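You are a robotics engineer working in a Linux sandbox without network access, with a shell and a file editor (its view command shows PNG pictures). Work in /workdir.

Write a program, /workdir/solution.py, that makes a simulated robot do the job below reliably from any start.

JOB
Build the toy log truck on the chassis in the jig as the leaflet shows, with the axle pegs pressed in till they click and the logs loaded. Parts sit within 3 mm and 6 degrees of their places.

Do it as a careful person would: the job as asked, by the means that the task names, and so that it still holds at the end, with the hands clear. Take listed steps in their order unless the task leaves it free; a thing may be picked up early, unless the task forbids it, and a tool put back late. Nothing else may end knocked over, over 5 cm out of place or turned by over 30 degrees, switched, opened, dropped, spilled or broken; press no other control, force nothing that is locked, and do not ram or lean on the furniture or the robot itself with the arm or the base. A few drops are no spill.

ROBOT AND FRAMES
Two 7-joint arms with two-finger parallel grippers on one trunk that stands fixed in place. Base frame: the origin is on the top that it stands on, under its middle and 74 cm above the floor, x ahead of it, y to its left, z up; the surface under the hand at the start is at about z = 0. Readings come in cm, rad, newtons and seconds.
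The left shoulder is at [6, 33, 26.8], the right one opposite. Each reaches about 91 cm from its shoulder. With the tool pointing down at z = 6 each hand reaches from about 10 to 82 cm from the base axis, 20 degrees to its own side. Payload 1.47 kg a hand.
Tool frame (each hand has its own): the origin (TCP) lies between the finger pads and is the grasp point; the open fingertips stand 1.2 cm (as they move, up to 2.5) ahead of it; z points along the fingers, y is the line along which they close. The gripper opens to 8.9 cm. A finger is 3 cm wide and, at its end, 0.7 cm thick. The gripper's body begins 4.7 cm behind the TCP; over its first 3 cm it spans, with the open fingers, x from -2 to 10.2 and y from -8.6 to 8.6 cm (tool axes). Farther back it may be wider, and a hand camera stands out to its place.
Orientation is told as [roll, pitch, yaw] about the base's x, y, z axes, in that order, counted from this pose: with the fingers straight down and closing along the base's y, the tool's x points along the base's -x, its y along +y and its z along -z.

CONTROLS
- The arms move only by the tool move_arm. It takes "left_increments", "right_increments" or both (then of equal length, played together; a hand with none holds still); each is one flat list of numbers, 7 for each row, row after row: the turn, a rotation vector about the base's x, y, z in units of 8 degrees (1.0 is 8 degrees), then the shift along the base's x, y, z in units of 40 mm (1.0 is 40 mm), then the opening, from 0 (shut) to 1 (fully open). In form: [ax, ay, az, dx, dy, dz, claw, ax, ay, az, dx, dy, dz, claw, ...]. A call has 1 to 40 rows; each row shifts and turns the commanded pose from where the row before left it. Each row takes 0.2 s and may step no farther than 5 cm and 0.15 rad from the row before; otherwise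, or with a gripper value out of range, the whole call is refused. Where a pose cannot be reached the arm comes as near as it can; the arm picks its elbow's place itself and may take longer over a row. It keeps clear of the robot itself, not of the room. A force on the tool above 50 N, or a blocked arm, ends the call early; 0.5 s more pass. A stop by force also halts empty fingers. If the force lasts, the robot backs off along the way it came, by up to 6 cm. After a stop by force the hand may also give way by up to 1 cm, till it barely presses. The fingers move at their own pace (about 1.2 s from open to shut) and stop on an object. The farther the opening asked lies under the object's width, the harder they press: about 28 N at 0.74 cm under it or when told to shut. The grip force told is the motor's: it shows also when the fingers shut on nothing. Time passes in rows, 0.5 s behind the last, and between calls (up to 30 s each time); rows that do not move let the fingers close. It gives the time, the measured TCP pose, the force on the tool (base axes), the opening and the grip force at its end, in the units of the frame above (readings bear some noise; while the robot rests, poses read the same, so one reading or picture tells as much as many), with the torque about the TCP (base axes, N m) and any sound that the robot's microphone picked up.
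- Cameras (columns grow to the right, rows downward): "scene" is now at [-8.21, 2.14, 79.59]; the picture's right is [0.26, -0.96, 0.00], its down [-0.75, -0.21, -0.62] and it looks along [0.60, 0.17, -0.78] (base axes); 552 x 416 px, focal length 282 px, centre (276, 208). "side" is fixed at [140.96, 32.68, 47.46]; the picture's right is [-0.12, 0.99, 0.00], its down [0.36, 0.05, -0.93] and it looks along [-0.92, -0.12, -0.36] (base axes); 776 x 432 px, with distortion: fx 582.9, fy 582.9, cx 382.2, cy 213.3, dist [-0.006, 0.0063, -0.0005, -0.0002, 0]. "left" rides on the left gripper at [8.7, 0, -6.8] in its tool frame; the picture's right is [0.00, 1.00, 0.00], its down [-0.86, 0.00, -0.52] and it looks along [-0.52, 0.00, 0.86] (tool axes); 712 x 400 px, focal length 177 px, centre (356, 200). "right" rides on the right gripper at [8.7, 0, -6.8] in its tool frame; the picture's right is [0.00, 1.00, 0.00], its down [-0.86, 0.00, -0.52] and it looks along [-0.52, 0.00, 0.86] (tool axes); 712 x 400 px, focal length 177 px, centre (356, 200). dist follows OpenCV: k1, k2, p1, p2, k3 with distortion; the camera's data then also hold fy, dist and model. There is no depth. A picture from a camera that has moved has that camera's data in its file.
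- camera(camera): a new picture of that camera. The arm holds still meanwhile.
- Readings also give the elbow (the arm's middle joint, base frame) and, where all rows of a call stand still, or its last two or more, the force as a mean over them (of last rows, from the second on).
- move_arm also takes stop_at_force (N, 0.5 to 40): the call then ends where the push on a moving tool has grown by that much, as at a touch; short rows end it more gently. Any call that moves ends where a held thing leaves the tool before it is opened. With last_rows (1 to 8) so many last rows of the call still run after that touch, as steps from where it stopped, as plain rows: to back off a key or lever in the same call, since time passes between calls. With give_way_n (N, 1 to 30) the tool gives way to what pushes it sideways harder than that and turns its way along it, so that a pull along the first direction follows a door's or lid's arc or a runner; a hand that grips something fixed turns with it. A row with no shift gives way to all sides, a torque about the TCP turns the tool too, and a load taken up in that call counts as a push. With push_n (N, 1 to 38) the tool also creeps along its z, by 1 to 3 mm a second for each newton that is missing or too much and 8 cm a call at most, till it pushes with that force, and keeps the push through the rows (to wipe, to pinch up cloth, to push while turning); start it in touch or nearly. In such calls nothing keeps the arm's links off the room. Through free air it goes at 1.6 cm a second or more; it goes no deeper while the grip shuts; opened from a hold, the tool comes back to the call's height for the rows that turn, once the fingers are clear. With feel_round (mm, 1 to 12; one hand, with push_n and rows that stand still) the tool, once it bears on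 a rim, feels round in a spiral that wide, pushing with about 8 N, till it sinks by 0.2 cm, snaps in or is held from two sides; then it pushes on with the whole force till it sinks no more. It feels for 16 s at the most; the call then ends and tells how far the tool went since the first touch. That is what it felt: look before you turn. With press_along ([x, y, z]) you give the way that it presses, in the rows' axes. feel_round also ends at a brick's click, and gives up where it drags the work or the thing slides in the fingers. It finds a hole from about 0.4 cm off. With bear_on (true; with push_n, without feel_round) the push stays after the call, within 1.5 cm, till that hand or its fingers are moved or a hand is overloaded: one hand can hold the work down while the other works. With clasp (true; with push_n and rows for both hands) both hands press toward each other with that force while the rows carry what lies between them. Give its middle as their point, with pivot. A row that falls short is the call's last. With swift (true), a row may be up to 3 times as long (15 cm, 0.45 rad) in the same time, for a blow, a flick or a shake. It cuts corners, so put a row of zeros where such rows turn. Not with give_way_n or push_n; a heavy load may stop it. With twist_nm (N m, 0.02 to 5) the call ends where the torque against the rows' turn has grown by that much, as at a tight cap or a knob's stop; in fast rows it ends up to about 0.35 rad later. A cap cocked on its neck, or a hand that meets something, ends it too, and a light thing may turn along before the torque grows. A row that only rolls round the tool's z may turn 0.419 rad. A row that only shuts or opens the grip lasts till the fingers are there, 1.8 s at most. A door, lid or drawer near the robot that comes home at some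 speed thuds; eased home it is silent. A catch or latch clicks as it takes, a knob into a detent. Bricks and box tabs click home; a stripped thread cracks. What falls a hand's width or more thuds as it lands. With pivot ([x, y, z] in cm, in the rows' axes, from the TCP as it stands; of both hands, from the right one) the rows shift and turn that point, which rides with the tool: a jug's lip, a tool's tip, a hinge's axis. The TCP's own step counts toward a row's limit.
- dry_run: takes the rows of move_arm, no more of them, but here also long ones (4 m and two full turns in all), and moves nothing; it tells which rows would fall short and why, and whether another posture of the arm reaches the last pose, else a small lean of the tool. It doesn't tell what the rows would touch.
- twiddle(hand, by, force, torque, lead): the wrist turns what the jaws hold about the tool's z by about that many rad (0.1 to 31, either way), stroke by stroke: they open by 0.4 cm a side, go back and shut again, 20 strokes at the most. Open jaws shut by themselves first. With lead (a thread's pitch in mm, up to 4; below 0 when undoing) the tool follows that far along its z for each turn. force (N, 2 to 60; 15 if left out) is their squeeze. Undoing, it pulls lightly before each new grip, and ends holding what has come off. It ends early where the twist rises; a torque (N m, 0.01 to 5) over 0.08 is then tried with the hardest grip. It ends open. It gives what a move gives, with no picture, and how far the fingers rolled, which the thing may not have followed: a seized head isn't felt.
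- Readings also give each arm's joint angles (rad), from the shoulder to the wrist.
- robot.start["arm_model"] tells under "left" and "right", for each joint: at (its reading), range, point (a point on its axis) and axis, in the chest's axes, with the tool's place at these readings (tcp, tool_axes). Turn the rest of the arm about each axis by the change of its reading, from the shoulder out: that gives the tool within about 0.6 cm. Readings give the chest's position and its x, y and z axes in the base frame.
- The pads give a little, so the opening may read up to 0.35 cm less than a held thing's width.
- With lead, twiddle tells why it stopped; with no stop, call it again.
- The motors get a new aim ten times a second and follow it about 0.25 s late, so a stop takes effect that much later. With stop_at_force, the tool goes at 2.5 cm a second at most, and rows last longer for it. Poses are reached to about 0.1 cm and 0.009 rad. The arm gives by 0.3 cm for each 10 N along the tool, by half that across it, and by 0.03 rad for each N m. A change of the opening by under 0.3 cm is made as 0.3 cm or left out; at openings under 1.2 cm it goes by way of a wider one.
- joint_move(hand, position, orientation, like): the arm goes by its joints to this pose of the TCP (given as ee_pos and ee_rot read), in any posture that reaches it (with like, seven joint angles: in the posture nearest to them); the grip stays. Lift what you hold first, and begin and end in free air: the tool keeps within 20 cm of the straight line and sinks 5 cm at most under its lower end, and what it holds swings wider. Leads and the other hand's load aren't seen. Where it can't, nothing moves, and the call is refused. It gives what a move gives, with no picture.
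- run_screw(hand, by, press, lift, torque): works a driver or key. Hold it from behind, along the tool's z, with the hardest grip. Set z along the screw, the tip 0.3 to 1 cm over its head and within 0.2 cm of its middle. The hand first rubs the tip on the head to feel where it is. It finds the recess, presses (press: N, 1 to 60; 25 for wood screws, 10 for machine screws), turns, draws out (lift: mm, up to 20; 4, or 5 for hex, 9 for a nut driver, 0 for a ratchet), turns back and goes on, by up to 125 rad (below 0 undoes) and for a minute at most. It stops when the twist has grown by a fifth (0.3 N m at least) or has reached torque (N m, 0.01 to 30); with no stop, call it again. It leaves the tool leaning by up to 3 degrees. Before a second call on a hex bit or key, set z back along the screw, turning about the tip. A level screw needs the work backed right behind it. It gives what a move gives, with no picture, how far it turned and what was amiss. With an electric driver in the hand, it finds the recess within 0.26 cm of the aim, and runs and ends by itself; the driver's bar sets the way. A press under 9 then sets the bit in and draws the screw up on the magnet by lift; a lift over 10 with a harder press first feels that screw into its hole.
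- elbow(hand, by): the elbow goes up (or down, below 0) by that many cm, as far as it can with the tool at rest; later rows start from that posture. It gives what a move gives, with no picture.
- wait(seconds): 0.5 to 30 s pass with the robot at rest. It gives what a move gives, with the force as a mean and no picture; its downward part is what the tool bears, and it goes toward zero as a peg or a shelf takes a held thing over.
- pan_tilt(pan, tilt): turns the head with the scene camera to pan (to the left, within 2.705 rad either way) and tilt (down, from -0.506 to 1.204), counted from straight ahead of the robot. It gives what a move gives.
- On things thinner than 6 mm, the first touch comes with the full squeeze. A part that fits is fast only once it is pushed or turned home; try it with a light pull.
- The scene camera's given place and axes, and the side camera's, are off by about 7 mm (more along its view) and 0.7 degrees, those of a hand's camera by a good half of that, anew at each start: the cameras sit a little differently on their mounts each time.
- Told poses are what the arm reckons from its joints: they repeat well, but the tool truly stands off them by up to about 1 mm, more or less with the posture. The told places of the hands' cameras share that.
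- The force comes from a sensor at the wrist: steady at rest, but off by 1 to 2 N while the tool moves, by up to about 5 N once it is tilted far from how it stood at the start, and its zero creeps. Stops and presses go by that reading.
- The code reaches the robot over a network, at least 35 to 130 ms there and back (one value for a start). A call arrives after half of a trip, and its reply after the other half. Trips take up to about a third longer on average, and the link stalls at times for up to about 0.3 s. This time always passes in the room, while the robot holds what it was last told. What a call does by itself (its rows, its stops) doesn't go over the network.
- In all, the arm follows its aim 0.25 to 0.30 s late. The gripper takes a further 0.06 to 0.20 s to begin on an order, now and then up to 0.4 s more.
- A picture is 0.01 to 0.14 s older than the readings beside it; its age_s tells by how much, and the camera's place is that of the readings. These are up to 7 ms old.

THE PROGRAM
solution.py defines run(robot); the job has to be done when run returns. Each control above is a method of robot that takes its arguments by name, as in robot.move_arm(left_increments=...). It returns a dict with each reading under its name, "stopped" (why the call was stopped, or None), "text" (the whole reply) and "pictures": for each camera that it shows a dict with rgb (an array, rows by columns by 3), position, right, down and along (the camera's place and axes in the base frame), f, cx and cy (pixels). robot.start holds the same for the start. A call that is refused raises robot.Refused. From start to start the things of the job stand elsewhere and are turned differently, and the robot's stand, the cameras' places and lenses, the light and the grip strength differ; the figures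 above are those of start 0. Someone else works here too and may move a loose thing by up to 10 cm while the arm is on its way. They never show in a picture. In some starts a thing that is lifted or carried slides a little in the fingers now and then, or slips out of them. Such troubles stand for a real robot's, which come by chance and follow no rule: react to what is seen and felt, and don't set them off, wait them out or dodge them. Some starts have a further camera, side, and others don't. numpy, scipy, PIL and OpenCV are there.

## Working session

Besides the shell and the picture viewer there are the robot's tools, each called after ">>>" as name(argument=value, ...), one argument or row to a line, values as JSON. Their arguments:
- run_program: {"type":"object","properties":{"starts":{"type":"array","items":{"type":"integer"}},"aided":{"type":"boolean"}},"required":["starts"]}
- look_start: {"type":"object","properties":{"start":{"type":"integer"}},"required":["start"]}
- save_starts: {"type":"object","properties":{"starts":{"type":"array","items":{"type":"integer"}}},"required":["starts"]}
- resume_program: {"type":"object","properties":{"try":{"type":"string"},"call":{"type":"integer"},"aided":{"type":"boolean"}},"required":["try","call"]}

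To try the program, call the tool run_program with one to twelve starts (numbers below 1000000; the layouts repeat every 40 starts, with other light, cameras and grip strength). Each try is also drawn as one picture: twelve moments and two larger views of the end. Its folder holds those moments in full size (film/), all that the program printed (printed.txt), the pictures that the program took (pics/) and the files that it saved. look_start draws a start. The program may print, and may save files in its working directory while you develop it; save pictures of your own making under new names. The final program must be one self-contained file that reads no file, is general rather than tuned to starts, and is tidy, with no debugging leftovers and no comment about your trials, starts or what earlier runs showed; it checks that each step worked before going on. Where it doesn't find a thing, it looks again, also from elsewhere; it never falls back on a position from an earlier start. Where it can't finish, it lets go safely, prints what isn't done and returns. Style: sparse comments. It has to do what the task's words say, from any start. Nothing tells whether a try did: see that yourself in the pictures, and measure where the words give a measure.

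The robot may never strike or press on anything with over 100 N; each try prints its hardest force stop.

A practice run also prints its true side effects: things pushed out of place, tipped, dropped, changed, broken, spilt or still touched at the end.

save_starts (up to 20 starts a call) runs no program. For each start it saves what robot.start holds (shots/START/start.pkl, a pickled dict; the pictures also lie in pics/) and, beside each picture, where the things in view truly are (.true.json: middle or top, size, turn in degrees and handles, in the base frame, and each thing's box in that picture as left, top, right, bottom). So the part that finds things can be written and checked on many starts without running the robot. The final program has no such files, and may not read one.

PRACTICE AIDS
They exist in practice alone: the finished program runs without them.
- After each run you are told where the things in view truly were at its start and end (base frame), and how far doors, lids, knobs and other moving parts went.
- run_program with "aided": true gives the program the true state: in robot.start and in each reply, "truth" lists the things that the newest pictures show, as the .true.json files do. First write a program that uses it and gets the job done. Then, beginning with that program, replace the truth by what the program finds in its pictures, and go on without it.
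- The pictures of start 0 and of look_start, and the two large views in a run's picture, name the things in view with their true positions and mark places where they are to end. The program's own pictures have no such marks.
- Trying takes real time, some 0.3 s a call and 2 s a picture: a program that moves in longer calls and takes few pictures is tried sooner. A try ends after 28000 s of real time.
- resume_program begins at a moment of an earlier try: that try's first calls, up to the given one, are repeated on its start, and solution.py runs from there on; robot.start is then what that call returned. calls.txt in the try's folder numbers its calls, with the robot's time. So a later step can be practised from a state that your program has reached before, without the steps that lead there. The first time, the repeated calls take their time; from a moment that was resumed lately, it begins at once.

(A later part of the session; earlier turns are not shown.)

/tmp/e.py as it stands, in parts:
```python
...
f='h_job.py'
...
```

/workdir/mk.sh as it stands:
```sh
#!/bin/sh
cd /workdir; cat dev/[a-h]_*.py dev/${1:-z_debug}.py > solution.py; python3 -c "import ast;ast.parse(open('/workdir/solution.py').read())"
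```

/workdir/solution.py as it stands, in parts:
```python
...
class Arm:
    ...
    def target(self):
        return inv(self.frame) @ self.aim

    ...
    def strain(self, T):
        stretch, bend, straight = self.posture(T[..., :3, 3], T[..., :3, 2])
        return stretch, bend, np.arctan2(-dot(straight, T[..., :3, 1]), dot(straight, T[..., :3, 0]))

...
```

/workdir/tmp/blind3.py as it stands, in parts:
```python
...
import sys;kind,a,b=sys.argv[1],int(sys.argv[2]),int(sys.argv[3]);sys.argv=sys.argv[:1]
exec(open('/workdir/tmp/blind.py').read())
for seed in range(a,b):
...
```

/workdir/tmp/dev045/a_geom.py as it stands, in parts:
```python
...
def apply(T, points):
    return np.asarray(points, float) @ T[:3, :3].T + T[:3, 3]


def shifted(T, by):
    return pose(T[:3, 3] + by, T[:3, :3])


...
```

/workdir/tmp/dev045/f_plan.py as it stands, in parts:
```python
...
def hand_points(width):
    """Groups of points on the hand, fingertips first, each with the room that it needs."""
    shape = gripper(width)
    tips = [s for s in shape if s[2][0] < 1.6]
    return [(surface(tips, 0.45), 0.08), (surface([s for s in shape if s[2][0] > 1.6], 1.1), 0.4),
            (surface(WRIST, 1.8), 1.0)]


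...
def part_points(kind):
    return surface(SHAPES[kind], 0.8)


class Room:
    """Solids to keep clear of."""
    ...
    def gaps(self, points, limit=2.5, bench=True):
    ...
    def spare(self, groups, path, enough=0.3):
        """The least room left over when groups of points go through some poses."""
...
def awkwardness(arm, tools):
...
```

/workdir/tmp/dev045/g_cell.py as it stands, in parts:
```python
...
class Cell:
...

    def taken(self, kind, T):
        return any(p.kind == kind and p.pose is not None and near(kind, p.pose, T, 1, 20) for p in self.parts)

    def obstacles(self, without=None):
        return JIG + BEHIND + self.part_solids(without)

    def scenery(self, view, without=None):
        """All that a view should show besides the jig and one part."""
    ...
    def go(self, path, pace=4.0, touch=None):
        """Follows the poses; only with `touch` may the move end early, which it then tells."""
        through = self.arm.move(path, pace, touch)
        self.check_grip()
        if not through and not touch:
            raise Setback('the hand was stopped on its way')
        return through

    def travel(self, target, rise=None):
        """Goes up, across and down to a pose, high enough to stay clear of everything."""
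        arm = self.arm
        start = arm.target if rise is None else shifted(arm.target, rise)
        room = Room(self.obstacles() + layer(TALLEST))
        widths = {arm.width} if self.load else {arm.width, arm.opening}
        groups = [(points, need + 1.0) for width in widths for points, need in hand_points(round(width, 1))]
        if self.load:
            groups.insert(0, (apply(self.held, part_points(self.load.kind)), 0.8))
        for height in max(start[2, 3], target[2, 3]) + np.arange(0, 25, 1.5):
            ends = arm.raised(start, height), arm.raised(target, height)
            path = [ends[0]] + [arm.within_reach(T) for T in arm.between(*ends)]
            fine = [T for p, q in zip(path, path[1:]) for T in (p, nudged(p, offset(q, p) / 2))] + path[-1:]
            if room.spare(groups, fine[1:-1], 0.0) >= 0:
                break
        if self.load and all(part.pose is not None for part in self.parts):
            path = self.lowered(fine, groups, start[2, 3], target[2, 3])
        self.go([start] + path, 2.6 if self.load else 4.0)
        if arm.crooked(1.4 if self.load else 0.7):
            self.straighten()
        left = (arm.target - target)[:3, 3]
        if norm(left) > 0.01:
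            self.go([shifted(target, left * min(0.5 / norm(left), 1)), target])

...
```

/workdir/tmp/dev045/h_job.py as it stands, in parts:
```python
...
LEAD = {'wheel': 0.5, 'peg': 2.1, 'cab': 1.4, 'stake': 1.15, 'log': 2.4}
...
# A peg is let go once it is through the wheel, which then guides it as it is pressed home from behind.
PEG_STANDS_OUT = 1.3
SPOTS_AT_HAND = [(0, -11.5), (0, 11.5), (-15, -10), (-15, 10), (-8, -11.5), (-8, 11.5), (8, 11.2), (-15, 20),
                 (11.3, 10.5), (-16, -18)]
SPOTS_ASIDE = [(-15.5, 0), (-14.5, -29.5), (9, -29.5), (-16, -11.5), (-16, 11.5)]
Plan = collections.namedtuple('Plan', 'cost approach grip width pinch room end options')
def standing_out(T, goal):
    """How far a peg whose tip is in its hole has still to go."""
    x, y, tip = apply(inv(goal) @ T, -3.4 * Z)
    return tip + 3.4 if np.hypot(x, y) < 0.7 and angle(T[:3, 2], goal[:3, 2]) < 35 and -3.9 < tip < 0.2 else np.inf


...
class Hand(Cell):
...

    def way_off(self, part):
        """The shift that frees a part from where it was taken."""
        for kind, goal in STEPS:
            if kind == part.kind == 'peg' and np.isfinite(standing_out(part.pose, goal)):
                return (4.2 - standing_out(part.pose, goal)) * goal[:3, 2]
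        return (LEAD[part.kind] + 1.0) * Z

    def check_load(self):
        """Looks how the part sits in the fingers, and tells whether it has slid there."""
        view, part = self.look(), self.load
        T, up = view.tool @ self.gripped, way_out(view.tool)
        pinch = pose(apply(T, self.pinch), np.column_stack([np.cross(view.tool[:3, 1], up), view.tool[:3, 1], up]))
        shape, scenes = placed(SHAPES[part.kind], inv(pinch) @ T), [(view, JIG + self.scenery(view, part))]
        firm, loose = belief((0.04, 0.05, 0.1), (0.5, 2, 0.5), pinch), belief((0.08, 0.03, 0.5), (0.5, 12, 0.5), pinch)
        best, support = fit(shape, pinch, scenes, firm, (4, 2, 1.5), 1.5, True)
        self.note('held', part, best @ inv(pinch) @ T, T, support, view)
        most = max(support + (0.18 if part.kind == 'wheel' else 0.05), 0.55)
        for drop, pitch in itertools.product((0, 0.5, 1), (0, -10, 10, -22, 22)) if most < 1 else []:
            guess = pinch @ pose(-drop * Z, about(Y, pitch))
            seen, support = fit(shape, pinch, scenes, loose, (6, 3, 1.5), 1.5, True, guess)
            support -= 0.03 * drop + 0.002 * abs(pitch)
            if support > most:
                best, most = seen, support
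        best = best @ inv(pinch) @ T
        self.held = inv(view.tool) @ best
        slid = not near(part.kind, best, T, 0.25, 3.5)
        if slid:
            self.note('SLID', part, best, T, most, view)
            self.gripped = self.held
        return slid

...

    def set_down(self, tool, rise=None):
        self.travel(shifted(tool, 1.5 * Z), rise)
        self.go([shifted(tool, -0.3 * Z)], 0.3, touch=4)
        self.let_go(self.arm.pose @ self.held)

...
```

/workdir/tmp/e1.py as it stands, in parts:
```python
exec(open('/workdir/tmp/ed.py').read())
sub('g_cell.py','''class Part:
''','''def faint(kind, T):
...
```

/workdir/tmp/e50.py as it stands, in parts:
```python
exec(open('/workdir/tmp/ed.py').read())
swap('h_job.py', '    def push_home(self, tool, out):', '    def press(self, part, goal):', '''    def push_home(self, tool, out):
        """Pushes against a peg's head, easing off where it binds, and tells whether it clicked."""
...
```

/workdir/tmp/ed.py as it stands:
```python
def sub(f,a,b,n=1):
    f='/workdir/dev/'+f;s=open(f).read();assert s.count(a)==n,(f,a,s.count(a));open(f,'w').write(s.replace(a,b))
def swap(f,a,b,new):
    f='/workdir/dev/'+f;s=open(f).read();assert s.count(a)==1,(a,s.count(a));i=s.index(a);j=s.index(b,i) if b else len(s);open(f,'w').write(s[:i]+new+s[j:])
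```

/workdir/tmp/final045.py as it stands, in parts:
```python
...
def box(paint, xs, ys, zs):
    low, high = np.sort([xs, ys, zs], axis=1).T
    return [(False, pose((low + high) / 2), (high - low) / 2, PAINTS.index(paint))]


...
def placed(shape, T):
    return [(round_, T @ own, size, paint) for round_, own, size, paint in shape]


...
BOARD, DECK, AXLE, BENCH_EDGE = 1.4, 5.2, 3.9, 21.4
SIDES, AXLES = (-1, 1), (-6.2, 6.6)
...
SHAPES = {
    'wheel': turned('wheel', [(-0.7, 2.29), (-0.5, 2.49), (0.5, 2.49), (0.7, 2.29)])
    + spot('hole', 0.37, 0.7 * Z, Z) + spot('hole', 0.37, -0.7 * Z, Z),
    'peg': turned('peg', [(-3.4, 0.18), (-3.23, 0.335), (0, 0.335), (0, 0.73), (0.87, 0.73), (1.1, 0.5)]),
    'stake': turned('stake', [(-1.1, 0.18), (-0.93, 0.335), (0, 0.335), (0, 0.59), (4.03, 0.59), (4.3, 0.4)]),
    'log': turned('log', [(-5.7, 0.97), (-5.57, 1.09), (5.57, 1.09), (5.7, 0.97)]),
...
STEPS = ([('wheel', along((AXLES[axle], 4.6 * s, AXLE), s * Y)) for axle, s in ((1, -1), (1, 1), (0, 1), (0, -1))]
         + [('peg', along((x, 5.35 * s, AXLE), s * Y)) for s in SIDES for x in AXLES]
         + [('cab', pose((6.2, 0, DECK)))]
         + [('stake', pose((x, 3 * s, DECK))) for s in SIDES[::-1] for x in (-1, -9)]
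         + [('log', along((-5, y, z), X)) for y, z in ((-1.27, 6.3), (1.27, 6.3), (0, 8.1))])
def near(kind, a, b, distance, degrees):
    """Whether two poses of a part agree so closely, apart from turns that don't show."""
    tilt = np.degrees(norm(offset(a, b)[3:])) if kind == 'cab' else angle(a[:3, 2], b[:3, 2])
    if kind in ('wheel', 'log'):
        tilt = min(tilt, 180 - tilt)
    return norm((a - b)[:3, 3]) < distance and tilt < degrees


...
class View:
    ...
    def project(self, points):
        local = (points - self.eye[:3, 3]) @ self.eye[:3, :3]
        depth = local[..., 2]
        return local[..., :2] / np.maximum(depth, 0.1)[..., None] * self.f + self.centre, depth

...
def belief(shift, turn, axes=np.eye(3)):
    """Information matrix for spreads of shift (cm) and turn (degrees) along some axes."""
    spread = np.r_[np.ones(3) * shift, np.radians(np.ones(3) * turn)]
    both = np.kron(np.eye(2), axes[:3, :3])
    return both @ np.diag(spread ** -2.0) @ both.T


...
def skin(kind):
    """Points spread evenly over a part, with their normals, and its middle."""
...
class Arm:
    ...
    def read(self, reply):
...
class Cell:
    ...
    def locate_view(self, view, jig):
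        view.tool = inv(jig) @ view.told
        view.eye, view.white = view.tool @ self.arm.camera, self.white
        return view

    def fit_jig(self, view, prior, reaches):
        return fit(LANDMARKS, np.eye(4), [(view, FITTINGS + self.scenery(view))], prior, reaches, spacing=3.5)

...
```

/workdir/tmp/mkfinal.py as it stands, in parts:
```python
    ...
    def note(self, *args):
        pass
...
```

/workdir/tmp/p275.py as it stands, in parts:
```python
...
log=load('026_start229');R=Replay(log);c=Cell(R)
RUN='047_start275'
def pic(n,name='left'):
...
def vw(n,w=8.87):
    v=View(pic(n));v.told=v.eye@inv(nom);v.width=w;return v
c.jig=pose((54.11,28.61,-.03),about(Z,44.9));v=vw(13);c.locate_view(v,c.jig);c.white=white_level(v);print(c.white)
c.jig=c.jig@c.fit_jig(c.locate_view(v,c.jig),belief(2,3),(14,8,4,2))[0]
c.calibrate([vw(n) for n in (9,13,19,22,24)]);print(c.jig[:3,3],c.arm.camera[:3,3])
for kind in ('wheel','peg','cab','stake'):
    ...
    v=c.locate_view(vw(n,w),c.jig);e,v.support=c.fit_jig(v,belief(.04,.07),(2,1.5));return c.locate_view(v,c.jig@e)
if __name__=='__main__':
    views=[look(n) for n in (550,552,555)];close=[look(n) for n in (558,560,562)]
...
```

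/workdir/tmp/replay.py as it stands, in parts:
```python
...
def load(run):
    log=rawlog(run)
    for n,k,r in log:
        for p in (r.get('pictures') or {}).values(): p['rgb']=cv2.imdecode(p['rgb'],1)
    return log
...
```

```bash
cd /workdir && cat > tmp/e51.py <<'EOF'
exec(open('/workdir/tmp/ed.py').read())
swap('g_cell.py', '    def taken(self, kind, T):', '    def obstacles(', '''    def taken(self, kind, T):
        """Whether a known part of that kind lies there."""
        middle = apply(T, skin(kind)[2])[None]
        return any(near(kind, p.pose, T, 1, 20) or Room(placed(SHAPES[kind], p.pose)).gaps(middle)[0] < 0
                   for p in self.parts if p.kind == kind and p.pose is not None)

''')
sub('g_cell.py', '''    def travel(self, target, rise=None):
''', '''    def travel(self, target, way_off=(0,)):
''')
sub('g_cell.py', '''        start = arm.target if rise is None else shifted(arm.target, rise)
''', '''        *leaving, start = (shifted(arm.target, shift) for shift in way_off)
''')
sub('g_cell.py', 'self.go([start] + path, 2.6', 'self.go([*leaving, start, *path], 2.6')
swap('h_job.py', '    def way_off(self, part):', '    def check_load(', '''    def way_off(self, part):
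        """The shifts that free a part from where it was taken."""
        for kind, goal in STEPS:
            if kind == part.kind == 'peg' and np.isfinite(standing_out(part.pose, goal)):
                return [(4.2 - standing_out(part.pose, goal)) * goal[:3, 2]]
        if part.kind == 'log' and part.middle[1] > FENCED:
            # A log that fell near the board's end could roll off the bench, so it is drawn in low first.
            shifts = [1.4 * Z - s * Y for s in np.linspace(0, part.middle[1] - FENCED, 12)]
            path = np.array([shifted(self.arm.target, shift) for shift in shifts])
            groups = [(apply(self.held, part_points('log')), 0.4), *hand_points(self.width)]
            if Room(self.obstacles()).spare(groups, path) >= 0 and np.ptp(awkwardness(self.arm, path)) < 20:
                return [shifts[0], shifts[-1]]
        return [(LEAD[part.kind] + 1.0) * Z]

''')
sub('h_job.py', '''    def set_down(self, tool, rise=None):
        self.travel(shifted(tool, 1.5 * Z), rise)
''', '''    def set_down(self, tool, way_off=(0,)):
        self.travel(shifted(tool, 1.5 * Z), way_off)
''')
sub('h_job.py', '''PEG_STANDS_OUT = 1.3
''', '''PEG_STANDS_OUT = 1.3
# The y of the bare strip of board between the holders of the wheels and those of the logs.
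FENCED = 22.0
''')
EOF
python3 tmp/e51.py; grep -n -A6 "^def shifted" dev/a_geom.py; grep -n -A14 "^def awkwardness" dev/f_plan.py; cat tmp/blind.py
```

```text
59:def shifted(T, by):
60-    return pose(T[:3, 3] + by, T[:3, :3])
61-
62-
63-def nudged(T, step):
64-    return pose(T[:3, 3] + step[:3], rot(step[3:6]) @ T[:3, :3])
65-
111:def awkwardness(arm, tools):
112-    stretch, bend, twist = arm.strain(tools)
113-    lean = np.degrees(np.arccos(np.clip(-tools[..., 2, 2], -1, 1)))
114-    roll = np.degrees(np.arcsin(np.abs(tools[..., 2, 1]).clip(0, 1)))
115-    strains = (lean / 30, roll / 25, np.abs(twist) / 2, (stretch - 0.9) / 0.04, (0.32 - stretch) / 0.06,
116-               (0.4 - bend) / 0.2)
117-    possible = (lean < 68) & (roll < 40) & (np.abs(twist) < 2.7) & (bend > 0)
118-    possible &= (stretch > 0.215) & (stretch < arm.longest)
119-    for T in arm.dead_ends:
120-        possible &= norm((tools - T)[..., :3, :] / (0.25, 0.25, 0.25, 4), axis=(-2, -1)) > 1
121-    return np.where(possible, sum(np.maximum(s, 0) ** 2 for s in strains), np.inf)
122-
123-
124-class Station:
125-    """The tool poses that the grips lead to at the poses where a part is taken or left."""
"""picture-free run of the job logic: python3 tmp/blind.py LAYOUTS"""
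import sys,io,contextlib,time;sys.path.insert(0,'/workdir/tmp')
from fake import *
class V: support=1
moving=[0]
class Blind(S.Job):
    def travel(s,*a):
        moving[0]=1;super().travel(*a);moving[0]=0
    def lowered(s,path,*a): return path if os.environ.get('HIGH') else super().lowered(path,*a)
    def find_board(s): return None
    def survey(s,p):
        s.jig=s.arm.frame=s.robot.J;s.surveyed=True;s.arm.swing(pose((2,4,33),hand_axes(-90,25)));s.out=[];return s.overview()
    def look(s):
        v=V();v.tool=s.arm.pose;return v
    def true(s,part): return inv(s.jig)@s.robot.parts[s.parts.index(part)][1]
    def see(s,part,T,*a,**k):
        L=s.true(part)
        if part.kind!='cab': L=pose(L[:3,3],turn_onto(T[:3,2],L[:3,2]*np.sign(L[:3,2]@T[:3,2]))@T[:3,:3])
        return L,1
    def check_load(s): return False
    def is_there(s,p,v): return near(p.kind,s.true(p),p.pose,.3,6)
    def find(s,part,views):
        part.pose=s.true(part);n=len(s.look_at(part.middle));s.out+=[f'views{n}']*(n<3);return True
    def take(s,part,plan):
        start,grip,width=part.pose,plan.approach,plan.width;T=start@grip;st,bd,tw=s.arm.strain(T)
        if part.kind=='cab': s.out.append(f'cab@{len(STEPS)-len(s.missing())}(c{plan.cost:.0f}{"A"*(plan.room>2)} l{angle(T[:3,2],-Z):.0f} s{st:.2f})')
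        s.out+=[f'{part.kind}{plan.cost:.0f}']*int(part.kind!='cab' and plan.cost>9)
        if os.environ.get('V'): print(part.kind,start[:3,3].round(1),f'c{plan.cost:.1f} head {np.degrees(np.arctan2(T[1,0],T[0,0])):.0f} lean {np.degrees(np.arcsin(T[2,0])):.0f} st {st:.2f} bd {bd:.2f} tw {tw:.1f} ->',plan.end[:3,3].round(1),plan.end[:3,0].round(1),np.round(s.arm.strain(plan.end@plan.grip),2),file=sys.stderr)
        super().take(part,plan)
    def shove(s,part):
        n=s.parts.index(part);old=part.middle;super().shove(part)
        if part.pose is None: s.robot.parts[n][1]=shifted(s.robot.parts[n][1],s.jig[:3,:3]@(part.lost_at-old));s.out.append(f'shove{(part.lost_at-old).round(1)}')
    def note(s,tag,*a):
        if tag.startswith('SETBACK'): s.out.append(tag)
for i in map(int,sys.argv[1:]):
    hits={};low={};last=[np.eye(4)]
    def hook(f):
        T=inv(f.J)@f.T['left']
        if T[2,3]>22 or not job.surveyed: return
        st,bd,tw=job.arm.strain(T)
        if st>.99 or abs(tw)>2.9 or st<.215 or bd<-.05: hits.setdefault(f'strain{job.missing()[0]}',f'{st:.2f},{bd:.2f},{tw:.1f},{T[:3,3].round()}')
        if f.w['left']<.1: return
        if f.held:
            P=inv(f.J)@f.held[0][1];pts=apply(P,part_points(f.held[0][0]));low.setdefault(f.held[0][0],[]).append(pts[:,2].min()-BOARD if moving[0] else np.nan)
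            if moving[0] and Room(JIG+[x for p in f.parts if p is not f.held[0] for x in placed(SHAPES[p[0]],inv(f.J)@p[1])]).gaps(pts).min()<.3 and pts[:,2].min()>3.5 and norm(P[:2,3]-last[0][:2,3])>.3: hits.setdefault(f'load{job.missing()[0]}',f'{P[:3,3].round(1)}')
            last[0]=P
        others=[p for p in f.parts if not(f.held and p is f.held[0]) and norm(p[1][:3,3]-f.T['left'][:3,3])>(8 if p[0]=='cab' and job.missing()[:1]==[8] else 5)]
        room=Room(JIG+[x for k,P in others for x in placed(SHAPES[k],inv(f.J)@P)])
        if room.spare([(p,-.05) for p,_ in hand_points(round(f.w['left'],1))],[T],0)<0: hits.setdefault(f'hit{(job.missing()+[16])[0]}',f'{T[:3,3].round(1)},{f.w["left"]:.1f}')
    f=Fake(i,hook);job=Blind(f);t=time.time()
    with contextlib.redirect_stdout(io.StringIO()): job.build();job.finish()
    print(i,job.missing(),f'{f.t:.0f}s',*[f'{k[0]}{np.nanmean(v):.1f}/{np.nanmax(v):.0f}' for k,v in low.items()],*job.out,*[k+':'+v for k,v in hits.items()],flush=True)
```

```bash
cd /workdir && export OMP_NUM_THREADS=1 OPENBLAS_NUM_THREADS=1 && python3 - <<'EOF'
exec(open('/workdir/tmp/ed.py').read())
sub('h_job.py','np.ptp(awkwardness(self.arm, path)) < 20','np.isfinite(awkwardness(self.arm, path)).all()')
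s=open('/workdir/tmp/blind.py').read()
if 'def way_off' not in s:
    s=s.replace("    def shove(s,part):","""    def way_off(s,part):
        w=super().way_off(part)
        if part.kind=='log': s.out.append(f'L{part.middle[1]:.0f}:{len(w)}:'+'>'.join(f'{awkwardness(s.arm,shifted(s.arm.target,x)):.0f}' for x in w))
        return w
    def shove(s,part):""");open('/workdir/tmp/blind.py','w').write(s)
EOF
./mk.sh && (python3 tmp/blind.py 0 3 20 36 > tmp/b1.txt 2>&1 & python3 tmp/blind.py 14 10 24 27 > tmp/b2.txt 2>&1; wait); cat tmp/b1.txt tmp/b2.txt | cut -c1-260; python3 tmp/p275.py; cp fin/solution.py solution.py
```

```text
0 [] 512s w3.6/6 p4.1/7 c4.4/7 s3.6/7 l5.4/10 cab@5(c5 l16 s0.96) cab@8(c3 l15 s0.91) L25:2:1>0 log10 L31:2:2>0 L28:2:0>0
3 [] 471s w3.2/6 p4.6/7 c4.7/6 s3.8/7 l5.4/10 cab@8(c9 l30 s0.97) L25:2:0>0 L31:2:1>0 L28:2:0>0
20 [] 482s w3.0/3 p4.2/7 c4.3/7 s3.7/6 l5.5/11 cab@8(c11 l29 s0.96) L28:2:0>0 log11 L25:2:0>0 L31:2:1>0
36 [] 529s c5.0/6 w3.9/7 p4.1/7 s3.8/7 l7.4/17 cab@0(c2 l0 s0.86) cab@8(c2 l0 s0.87) L25:2:1>1 log12 L31:1:2 L28:2:0>0
14 [] 529s w4.4/7 c4.5/7 p4.1/7 s3.6/6 l5.5/10 cab@3(c1 l0 s0.80) cab@8(c2 l15 s0.79) L28:2:0>0 log11 L25:2:3>1 L31:2:3>1
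10 [] 503s w3.5/7 c5.1/7 p4.0/7 s3.8/7 l5.4/10 cab@4(c8 l45 s0.95) cab@8(c1 l15 s0.86) L25:2:1>1 log11 L31:2:3>1 L28:2:0>0
24 [] 489s w3.2/6 p4.4/7 c4.2/6 s3.7/7 l5.5/10 cab@8(c6 l30 s0.93) L28:2:0>0 log11 L25:2:1>1 L31:2:2>1
27 [] 501s w3.0/5 p3.6/4 c5.6/7 s3.6/6 l5.5/10 cab@8(c18A l46 s0.95) cab@8(c0 l0 s0.78) L28:2:0>0 log11 L25:2:3>1 L31:2:3>1
246.76527
[54.02 28.64  0.13] [ 8.83  0.36 -6.97]
[12.   28.15  3.55] None 0.0
   close None 0.0
[ 7.05 28.15  3.55] None 0.0
   close None 0.0
[ 2.65 28.15  3.55] None 0.0
   close None 0.0
Traceback (most recent call last):
  File "/workdir/tmp/p275.py", line 35, in <module>
    cv2.imwrite('/workdir/tmp/p275.png',np.vstack(ims))
                                        ~~~~~~~~~^^^^^
    return _nx.concatenate(arrs, 0, dtype=dtype, casting=casting)
           ~~~~~~~~~~~~~~~^^^^^^^^^^^^^^^^^^^^^^^^^^^^^^^^^^^^^^^
ValueError: need at least one array to concatenate
```

```bash
cd /workdir && export OMP_NUM_THREADS=1 OPENBLAS_NUM_THREADS=1 && ./mk.sh && python3 - <<'EOF' 2>&1 | tail -12 | cut -c1-250
import sys
s=open('/workdir/tmp/blind.py').read()
s=s.replace("        return w\n","""        if part.kind=='log':
            path=np.array([shifted(s.arm.target,1.4*Z-x*Y) for x in np.linspace(0,part.middle[1]-22,12)])
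            print(part.middle.round(1),[round(Room(s.obstacles()).spare([g],path),2) for g in [(apply(s.held, part_points('log')), 0.4), *hand_points(s.width)]],np.round(s.arm.strain(path),2)[:,[0,5,11]].tolist(),s.arm.target[:3,2].round(2),s.arm.target[:3,0].round(2),file=sys.stderr)
        return w
""")
sys.argv=['x','36'];exec(s)
EOF
cp fin/solution.py solution.py
```

```text
[-7.  25.4  2.5] [np.float64(0.3), 0.3, np.float64(0.3), 0.3] [[0.3, 0.32, 0.35], [0.51, 0.5, 0.5], [1.53, 1.53, 1.53]] [-0.  0. -1.] [-1.  0.  0.]
[-7.  30.9  2.5] [np.float64(0.3), 0.3, np.float64(0.3), np.float64(-0.19)] [[0.27, 0.33, 0.39], [0.91, 0.85, 0.82], [0.64, 0.68, 0.72]] [ 0.5  -0.   -0.87] [-0.87  0.   -0.5 ]
[ 7.5 28.4  2.5] [np.float64(0.3), 0.3, np.float64(0.3), 0.3] [[0.31, 0.35, 0.39], [0.51, 0.5, 0.5], [-1.06, -1.11, -1.15]] [ 0. -0. -1.] [ 1. -0.  0.]
36 [] 529s c5.0/6 w3.9/7 p4.1/7 s3.8/7 l7.4/17 cab@0(c2 l0 s0.86) cab@8(c2 l0 s0.87) L25:2:1>1 log12 L31:1:2 L28:2:0>0
```

```bash
cd /workdir && python3 tmp/mkfinal.py && cp fin/solution.py solution.py && python3 - <<'EOF'
import ast
s=open('/workdir/solution.py').read()
ast.parse(s)
print(len(s.splitlines()), max(map(len,s.splitlines())), 'note(' in s)
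EOF
md5sum solution.py; diff tmp/final045.py solution.py
```

```text
1941 120 False
f7865c43bb48517e2126365122888362  solution.py
978c978,981
<         return any(p.kind == kind and p.pose is not None and near(kind, p.pose, T, 1, 20) for p in self.parts)
---
>         """Whether a known part of that kind lies there."""
>         middle = apply(T, skin(kind)[2])[None]
>         return any(near(kind, p.pose, T, 1, 20) or Room(placed(SHAPES[kind], p.pose)).gaps(middle)[0] < 0
>                    for p in self.parts if p.kind == kind and p.pose is not None)
1167c1170
<     def travel(self, target, rise=None):
---
>     def travel(self, target, way_off=(0,)):
1170c1173
<         start = arm.target if rise is None else shifted(arm.target, rise)
---
>         *leaving, start = (shifted(arm.target, shift) for shift in way_off)
1184c1187
<         self.go([start] + path, 2.6 if self.load else 4.0)
---
>         self.go([*leaving, start, *path], 2.6 if self.load else 4.0)
1370a1374,1375
> # The y of the bare strip of board between the holders of the wheels and those of the logs.
> FENCED = 22.0
1520c1525
<         """The shift that frees a part from where it was taken."""
---
>         """The shifts that free a part from where it was taken."""
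1523,1524c1528,1536
<                 return (4.2 - standing_out(part.pose, goal)) * goal[:3, 2]
<         return (LEAD[part.kind] + 1.0) * Z
---
>                 return [(4.2 - standing_out(part.pose, goal)) * goal[:3, 2]]
>         if part.kind == 'log' and part.middle[1] > FENCED:
>             # A log that fell near the board's end could roll off the bench, so it is drawn in low first.
>             shifts = [1.4 * Z - s * Y for s in np.linspace(0, part.middle[1] - FENCED, 12)]
>             path = np.array([shifted(self.arm.target, shift) for shift in shifts])
>             groups = [(apply(self.held, part_points('log')), 0.4), *hand_points(self.width)]
>             if Room(self.obstacles()).spare(groups, path) >= 0 and np.isfinite(awkwardness(self.arm, path)).all():
>                 return [shifts[0], shifts[-1]]
>         return [(LEAD[part.kind] + 1.0) * Z]
1763,1764c1775,1776
<     def set_down(self, tool, rise=None):
<         self.travel(shifted(tool, 1.5 * Z), rise)
---
>     def set_down(self, tool, way_off=(0,)):
>         self.travel(shifted(tool, 1.5 * Z), way_off)
```

>>> run_program(
  starts=[275,254,255,262],
)

```text
start 275: the program ran to its end; ended at 574 s after 419 calls; force stops 0; side effects: none; picture: runs/048_start275/film.png
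truly, at the start (base frame, cm): log truck cab middle [82.6, 10.2, 4.3], turned 52.0 degrees; walnut truck wheel middle [66.8, 15.9, 3.9], turned 45.0 degrees; walnut truck wheel middle [41.3, 41.3, 3.9], turned 45.0 degrees; walnut truck wheel middle [61.1, 10.2, 3.9], turned 45.0 degrees; walnut truck wheel middle [35.7, 35.7, 3.9], turned 45.0 degrees; red stake middle [72.1, 10.6, 4.3], turned 135.0 degrees; red stake middle [68.2, 6.7, 4.3], turned 135.0 degrees; red stake middle [76.0, 6.7, 4.3], turned 135.0 degrees; red stake middle [72.1, 2.8, 4.3], turned 135.0 degrees; oak toy log middle [31.2, 41.7, 2.5], turned 135.0 degrees; oak toy log middle [27.3, 45.6, 2.5], turned 135.0 degrees; oak toy log middle [39.3, 54.0, 2.5], turned 135.0 degrees; headed axle peg middle [74.9, 24.1, 3.2], turned -136.0 degrees; headed axle peg middle [49.6, 49.4, 3.2], turned -135.0 degrees; headed axle peg middle [71.3, 20.6, 3.2], turned -136.0 degrees; headed axle peg middle [46.1, 45.9, 3.2], turned -135.0 degrees
truly, at the end (base frame, cm): log truck cab middle [58.4, 32.9, 8.1], turned 135.0 degrees; walnut truck wheel middle [62.0, 30.1, 3.9], turned -135.0 degrees; walnut truck wheel middle [55.6, 36.5, 3.9], turned -135.0 degrees; walnut truck wheel middle [52.9, 21.0, 3.9], turned 45.0 degrees; walnut truck wheel middle [46.5, 27.5, 3.9], turned 45.0 degrees; red stake middle [51.2, 30.1, 6.8], turned 165.0 degrees; red stake middle [45.5, 24.4, 6.8], turned 150.0 degrees; red stake middle [55.6, 25.7, 6.8], turned 150.0 degrees; red stake middle [49.9, 20.1, 6.8], turned 165.0 degrees; oak toy log middle [51.5, 24.1, 6.3], turned 135.0 degrees; oak toy log middle [49.6, 26.1, 6.3], turned 135.0 degrees; oak toy log middle [50.5, 25.1, 8.0], turned 135.0 degrees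; headed axle peg middle [61.7, 30.4, 3.9], turned -135.0 degrees; headed axle peg middle [55.9, 36.2, 3.9], turned -135.0 degrees; headed axle peg middle [52.6, 21.3, 3.9], turned -135.0 degrees; headed axle peg middle [46.8, 27.2, 3.9], turned -135.0 degrees
The truck is built.

start 254: the program ran to its end; ended at 1013 s after 673 calls; force stops 0; side effects: none; picture: runs/048_start254/film.png
truly, at the start (base frame, cm): log truck cab middle [51.9, -3.9, 4.3], turned 156.0 degrees; walnut truck wheel middle [59.7, -5.4, 3.9], turned 45.0 degrees; walnut truck wheel middle [34.3, 20.1, 3.9], turned 45.0 degrees; walnut truck wheel middle [54.0, -11.0, 3.9], turned 45.0 degrees; walnut truck wheel middle [28.6, 14.4, 3.9], turned 45.0 degrees; red stake middle [65.1, -10.6, 4.3], turned 135.0 degrees; red stake middle [61.2, -14.5, 4.3], turned 135.0 degrees; red stake middle [68.9, -14.5, 4.3], turned 135.0 degrees; red stake middle [65.0, -18.4, 4.3], turned 135.0 degrees; oak toy log middle [24.1, 20.5, 2.5], turned 135.0 degrees; oak toy log middle [20.2, 24.3, 2.5], turned 135.0 degrees; oak toy log middle [32.2, 32.8, 2.5], turned 135.0 degrees; headed axle peg middle [67.8, 2.9, 3.2], turned -136.0 degrees; headed axle peg middle [42.5, 28.2, 3.2], turned -135.0 degrees; headed axle peg middle [64.2, -0.6, 3.2], turned -136.0 degrees; headed axle peg middle [39.0, 24.6, 3.2], turned -135.0 degrees
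truly, at the end (base frame, cm): log truck cab middle [51.4, 11.8, 8.1], turned 135.0 degrees; walnut truck wheel middle [54.9, 8.9, 3.9], turned -135.0 degrees; walnut truck wheel middle [48.5, 15.3, 3.9], turned -135.0 degrees; walnut truck wheel middle [45.9, -0.2, 3.9], turned 45.0 degrees; walnut truck wheel middle [39.4, 6.3, 3.9], turned 45.0 degrees; red stake middle [48.5, 4.6, 6.8], turned -163.0 degrees; red stake middle [44.2, 8.8, 6.8], turned 165.0 degrees; red stake middle [38.6, 3.2, 6.8], turned 75.0 degrees; red stake middle [42.9, -1.1, 6.8], turned 55.0 degrees; oak toy log middle [42.7, 4.8, 6.3], turned 135.0 degrees; oak toy log middle [43.6, 4.0, 8.1], turned -45.0 degrees; oak toy log middle [44.4, 3.0, 6.3], turned 135.0 degrees; headed axle peg middle [54.6, 9.2, 3.9], turned -135.0 degrees; headed axle peg middle [48.7, 15.0, 3.9], turned -135.0 degrees; headed axle peg middle [45.6, 0.1, 3.9], turned -134.0 degrees; headed axle peg middle [39.7, 6.0, 3.9], turned -135.0 degrees
Setback: the cab did not stay where it was put
Setback: the stake slipped out of the fingers
Setback: the stake slipped out of the fingers
Setback: the fingers did not get hold of the stake
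The truck is built.

start 255: the program ran to its end; ended at 646 s after 447 calls; force stops 0; side effects: none; picture: runs/048_start255/film.png
truly, at the start (base frame, cm): log truck cab middle [63.0, -6.6, 4.3], turned 75.0 degrees; walnut truck wheel middle [66.8, 8.8, 3.9], turned 45.0 degrees; walnut truck wheel middle [41.3, 34.2, 3.9], turned 45.0 degrees; walnut truck wheel middle [61.1, 3.1, 3.9], turned 45.0 degrees; walnut truck wheel middle [35.7, 28.6, 3.9], turned 45.0 degrees; red stake middle [72.1, 3.5, 4.3], turned 135.0 degrees; red stake middle [68.2, -0.4, 4.3], turned 135.0 degrees; red stake middle [76.0, -0.4, 4.3], turned 135.0 degrees; red stake middle [72.1, -4.3, 4.3], turned 135.0 degrees; oak toy log middle [31.2, 34.6, 2.5], turned 135.0 degrees; oak toy log middle [27.3, 38.5, 2.5], turned 135.0 degrees; oak toy log middle [39.3, 47.0, 2.5], turned 135.0 degrees; headed axle peg middle [74.9, 17.0, 3.2], turned -136.0 degrees; headed axle peg middle [49.6, 42.3, 3.2], turned -135.0 degrees; headed axle peg middle [71.3, 13.5, 3.2], turned -136.0 degrees; headed axle peg middle [46.1, 38.8, 3.2], turned -135.0 degrees
truly, at the end (base frame, cm): log truck cab middle [58.4, 25.9, 8.1], turned 135.0 degrees; walnut truck wheel middle [62.0, 23.0, 3.9], turned -135.0 degrees; walnut truck wheel middle [55.6, 29.5, 3.9], turned -135.0 degrees; walnut truck wheel middle [52.9, 13.9, 3.9], turned 45.0 degrees; walnut truck wheel middle [46.4, 20.4, 3.9], turned 45.0 degrees; red stake middle [51.3, 23.0, 6.8], turned 165.0 degrees; red stake middle [45.5, 17.4, 6.8], turned 165.0 degrees; red stake middle [55.6, 18.7, 6.8], turned -165.0 degrees; red stake middle [49.9, 13.0, 6.8], turned 150.0 degrees; oak toy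 log middle [51.5, 17.0, 6.3], turned 135.0 degrees; oak toy log middle [49.5, 18.9, 6.3], turned 134.0 degrees; oak toy log middle [50.6, 18.0, 8.0], turned 135.0 degrees; headed axle peg middle [61.7, 23.3, 3.9], turned -135.0 degrees; headed axle peg middle [55.9, 29.1, 3.9], turned -135.0 degrees; headed axle peg middle [52.7, 14.2, 3.9], turned -135.0 degrees; headed axle peg middle [46.8, 20.1, 3.9], turned -135.0 degrees
Setback: the cab slipped out of the fingers
The truck is built.

start 262: the program ran to its end; ended at 948 s after 575 calls; force stops 0; side effects: none; picture: runs/048_start262/film.png
truly, at the start (base frame, cm): log truck cab middle [85.4, 7.7, 4.3], turned -60.0 degrees; walnut truck wheel middle [66.8, 8.8, 3.9], turned 45.0 degrees; walnut truck wheel middle [41.3, 34.2, 3.9], turned 45.0 degrees; walnut truck wheel middle [61.1, 3.1, 3.9], turned 45.0 degrees; walnut truck wheel middle [35.7, 28.6, 3.9], turned 45.0 degrees; red stake middle [72.1, 3.5, 4.3], turned 135.0 degrees; red stake middle [68.2, -0.4, 4.3], turned 135.0 degrees; red stake middle [76.0, -0.4, 4.3], turned 135.0 degrees; red stake middle [72.1, -4.3, 4.3], turned 135.0 degrees; oak toy log middle [31.2, 34.6, 2.5], turned 135.0 degrees; oak toy log middle [27.3, 38.5, 2.5], turned 135.0 degrees; oak toy log middle [39.3, 47.0, 2.5], turned 135.0 degrees; headed axle peg middle [74.9, 17.0, 3.2], turned -136.0 degrees; headed axle peg middle [49.6, 42.3, 3.2], turned -135.0 degrees; headed axle peg middle [71.3, 13.5, 3.2], turned -136.0 degrees; headed axle peg middle [46.1, 38.8, 3.2], turned -135.0 degrees
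truly, at the end (base frame, cm): log truck cab middle [58.4, 25.9, 8.1], turned 135.0 degrees; walnut truck wheel middle [62.0, 23.0, 3.9], turned -135.0 degrees; walnut truck wheel middle [55.5, 29.4, 3.9], turned -135.0 degrees; walnut truck wheel middle [52.9, 14.0, 3.9], turned 43.0 degrees; walnut truck wheel middle [46.5, 20.4, 3.9], turned 45.0 degrees; red stake middle [51.2, 23.0, 6.8], turned 165.0 degrees; red stake middle [45.5, 17.4, 6.8], turned 165.0 degrees; red stake middle [49.8, 13.0, 6.8], turned -90.0 degrees; red stake middle [55.5, 18.7, 6.8], turned 165.0 degrees; oak toy log middle [51.5, 17.0, 6.3], turned 135.0 degrees; oak toy log middle [49.5, 18.9, 6.3], turned 134.0 degrees; oak toy log middle [43.7, 42.4, 2.5], turned 135.0 degrees; headed axle peg middle [61.7, 23.3, 3.9], turned -135.0 degrees; headed axle peg middle [55.9, 29.1, 3.9], turned -135.0 degrees; headed axle peg middle [52.6, 14.3, 3.9], turned -136.0 degrees; headed axle peg middle [46.8, 20.1, 3.9], turned -135.0 degrees
Setback: the stake slipped out of the fingers
Setback: the log slipped out of the fingers
Setback: the fingers met something at the log
Setback: the fingers met something at the log
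Setback: the fingers met something at the log
Setback: the fingers met something at the log
Setback: the fingers met something at the log
Not in place: 1 x log
```

```bash
cd /workdir && cat > tmp/m262.py <<'EOF'
import glob, json, cv2, numpy as np, sys
run='/workdir/runs/048_start262'
calls=[l.split() for l in open(run+'/calls.txt')]
cams=[c for c in calls if c[3]=='camera']
pics=[p for p in sorted(glob.glob(run+'/pics/*_left.png')) if not p.split('/')[-1].startswith('000')]
R=np.array([[1,-1,0],[1,1,0],[0,0,2**.5]])/2**.5
ims=[]
for c,p in zip(cams,pics):
    d=json.load(open(p.replace('.png','.json')));q=(np.array(d['position'])-(54.05,21.5,0))@R
    if int(c[0])>440 and q[2]<18.5:
        print(c[0],c[1],p[-12:-9],q.round(1),(np.array(d['along'])@R).round(2),(np.array(d['right'])@R).round(2))
        im=cv2.imread(p)[60:,150:560];cv2.putText(im:=im.copy(),f'{c[0]}',(5,20),0,.7,(0,255,255),2);ims.append(im)
ims=ims[-6:]
while len(ims)%3: ims.append(ims[0]*0)
cv2.imwrite('/workdir/tmp/m262.png',np.vstack([np.hstack(ims[i:i+3]) for i in range(0,len(ims),3)]))
print(' | '.join(f'{c[0]} {c[1]} {c[3][:3]}' for c in calls[-52:]))
EOF
python3 tmp/m262.py; grep -n -A22 "^def gripper" dev/b_model.py; grep -n -A4 "^def finger_reach" dev/b_model.py
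```

```text
443 680.3 490 [ 2.3 31.4 15.7] [-0.52  0.   -0.85] [-0. -1. -0.]
458 705.2 506 [16.  28.7 15.7] [-0.52 -0.   -0.86] [ 0. -1.  0.]
494 772.1 544 [16.1 22.3 15.7] [-0.52 -0.   -0.85] [ 0. -1. -0.]
515 816.7 566 [16.2 22.2 15.8] [-0.52 -0.   -0.85] [ 0.01 -1.   -0.  ]
533 857.2 584 [15.9 22.3 15.8] [-0.52  0.   -0.86] [ 0. -1. -0.]
553 900.7 605 [15.6 22.3 15.8] [-0.52 -0.   -0.86] [ 0. -1. -0.]
571 940.9 624 [16.1 22.3 15.7] [-0.52 -0.   -0.85] [ 0.01 -1.   -0.  ]
524 838.9 mov | 525 840.0 mov | 526 840.2 cam | 527 844.3 mov | 528 844.5 cam | 529 848.4 mov | 530 848.6 cam | 531 855.5 mov | 532 857.0 mov | 533 857.2 cam | 534 860.1 mov | 535 861.4 mov | 536 862.7 mov | 537 868.2 mov | 538 868.4 cam | 539 873.3 mov | 540 874.2 mov | 541 876.7 joi | 542 878.2 mov | 543 878.3 cam | 544 882.4 mov | 545 883.8 mov | 546 883.9 cam | 547 888.1 mov | 548 888.2 cam | 549 892.2 mov | 550 892.3 cam | 551 899.0 mov | 552 900.5 mov | 553 900.7 cam | 554 903.6 mov | 555 905.1 mov | 556 906.4 mov | 557 911.9 mov | 558 912.0 cam | 559 917.0 mov | 560 918.5 mov | 561 918.6 cam | 562 922.8 mov | 563 923.9 mov | 564 924.0 cam | 565 928.1 mov | 566 928.3 cam | 567 932.3 mov | 568 932.5 cam | 569 939.2 mov | 570 940.7 mov | 571 940.9 cam | 572 943.7 mov | 573 945.2 mov | 574 946.5 mov | 575 947.8 mov
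122:def gripper(width):
123-    tip = finger_reach(width)
124-    shape = box('hand', (-2.0, 2.0), (-4.5, 4.5), (-7.7, -4.7))
125-    for s in SIDES:
126-        for wide, inner, outer, back, front in ((1.5, 0, 0.7, 4.2, 0), (1.5, 0.7, 1.3, 4.2, 2.0),
127-                                                (1.7, 0.3, 2.0, 5.5, 3.7), (1.7, 1.0, 3.4, 7.0, 5.2),
128-                                                (1.7, 2.0, 4.2, 10.5, 6.6)):
129-            shape += box('finger', (-wide, wide), s * (width / 2 + np.array([inner, outer])),
130-                         (tip - back, tip - front))
131-    return shape
132-
133-
134-WRIST = (box('hand', (-3.8, 3.8), (-5.2, 5.2), (-15, -7.7)) + box('hand', (-4.5, 4.5), (-4.5, 4.5), (-29, -15))
135-         + box('hand', (6.0, 10.2), (-2.3, 2.3), (-10, -5.2)))
136-
117:def finger_reach(width):
118-    """How far the fingertips stand ahead of the TCP at this opening."""
119-    return np.sqrt(5.5 ** 2 - (width / 2 - 0.9) ** 2) - 3.0
120-
121-
```

View /workdir/tmp/m262.png

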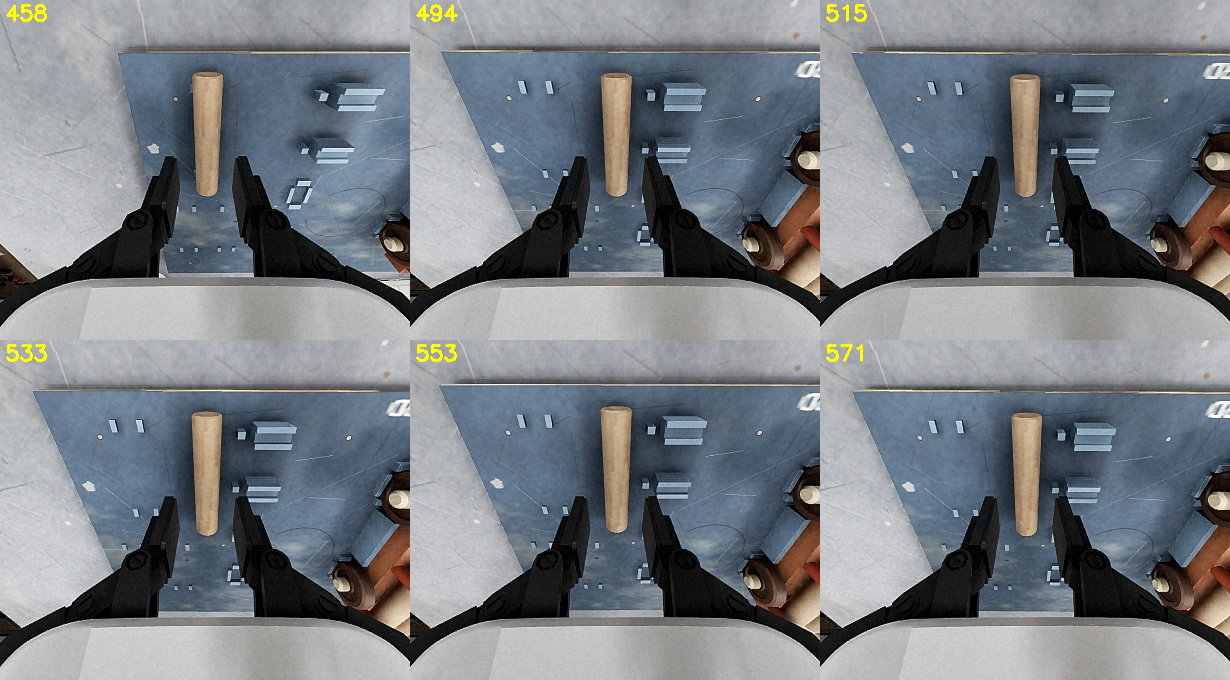

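```bash
cd /workdir && export OMP_NUM_THREADS=1 OPENBLAS_NUM_THREADS=1 && cat > tmp/p262.py <<'EOF'
exec(open('/workdir/tmp/p275.py').read().split('logs=[')[0].replace('047_start275','048_start262').replace('54.11,28.61','54.05,21.5').replace("v=vw(13)","N=sorted(int(p[-12:-9]) for p in glob.glob(f'/workdir/runs/{RUN}/pics/*_left.png'))[1:7];v=vw(N[2])").replace('(9,13,19,22,24)','N[1:]'))
def look(n,w=8.87):
    v=c.locate_view(vw(n,w),c.jig);e,v.support=c.fit_jig(v,belief(.04,.07),(2,1.5));return c.locate_view(v,c.jig@e)
for p in c.parts:
    if p.kind=='log': p.pose=None
post=box('jig',(11.2,11.8),(19.25,19.85),(BOARD,2.48))+box('jig',(6.2,6.8),(19.25,19.85),(BOARD,2.48))
ribs=[]
for x,y in ((-6.95,25.4),(-6.95,30.9),(7.52,28.4)):
    for a in SIDES:
        for b in SIDES: ribs+=box('jig',(x+a*3.4,x+a*4.4),(y+b*.85,y+b*1.2),(BOARD,1.8))
def overlay(v,p,r,solids):
    px,d=v.project(np.array(p,float));h=r*v.f[0]/d;s=150/h
    M=np.array([[s,0,150-s*px[0]],[0,s,150-s*px[1]]])
    im=cv2.warpAffine(v.rgb[...,::-1],M,(300,300),flags=cv2.INTER_CUBIC).clip(0,255).astype('u1').copy()
    for _,T,size,_ in solids:
        q=v.project(apply(T,np.array([[-1,-1,1],[1,-1,1],[1,1,1],[-1,1,1]])*size))[0]*s+M[:,2]
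        cv2.polylines(im,[(q*16).astype(np.int32)],True,(0,0,255),1,cv2.LINE_AA,4)
    return im
if __name__=='__main__':
    vs=[look(n,3.8) for n in (490,506,544,605)];S=post+ribs
    rows=[[overlay(v,(11.5,19.3,2.3),2.2,S) for v in vs],[overlay(vs[2],(11.4,28.4,1.6),2.2,S),overlay(vs[2],(3.6,28.4,1.6),2.2,S),overlay(vs[0],(-3,25.4,1.6),2.2,S),overlay(vs[0],(-10.8,25.4,1.6),2.2,S)]]
    cv2.imwrite('/workdir/tmp/p262.png',np.vstack([np.hstack(r) for r in rows]))
EOF
python3 tmp/p262.py
```

```text
227.92944
[53.92 21.58  0.25] [ 8.33 -0.01 -7.17]
```

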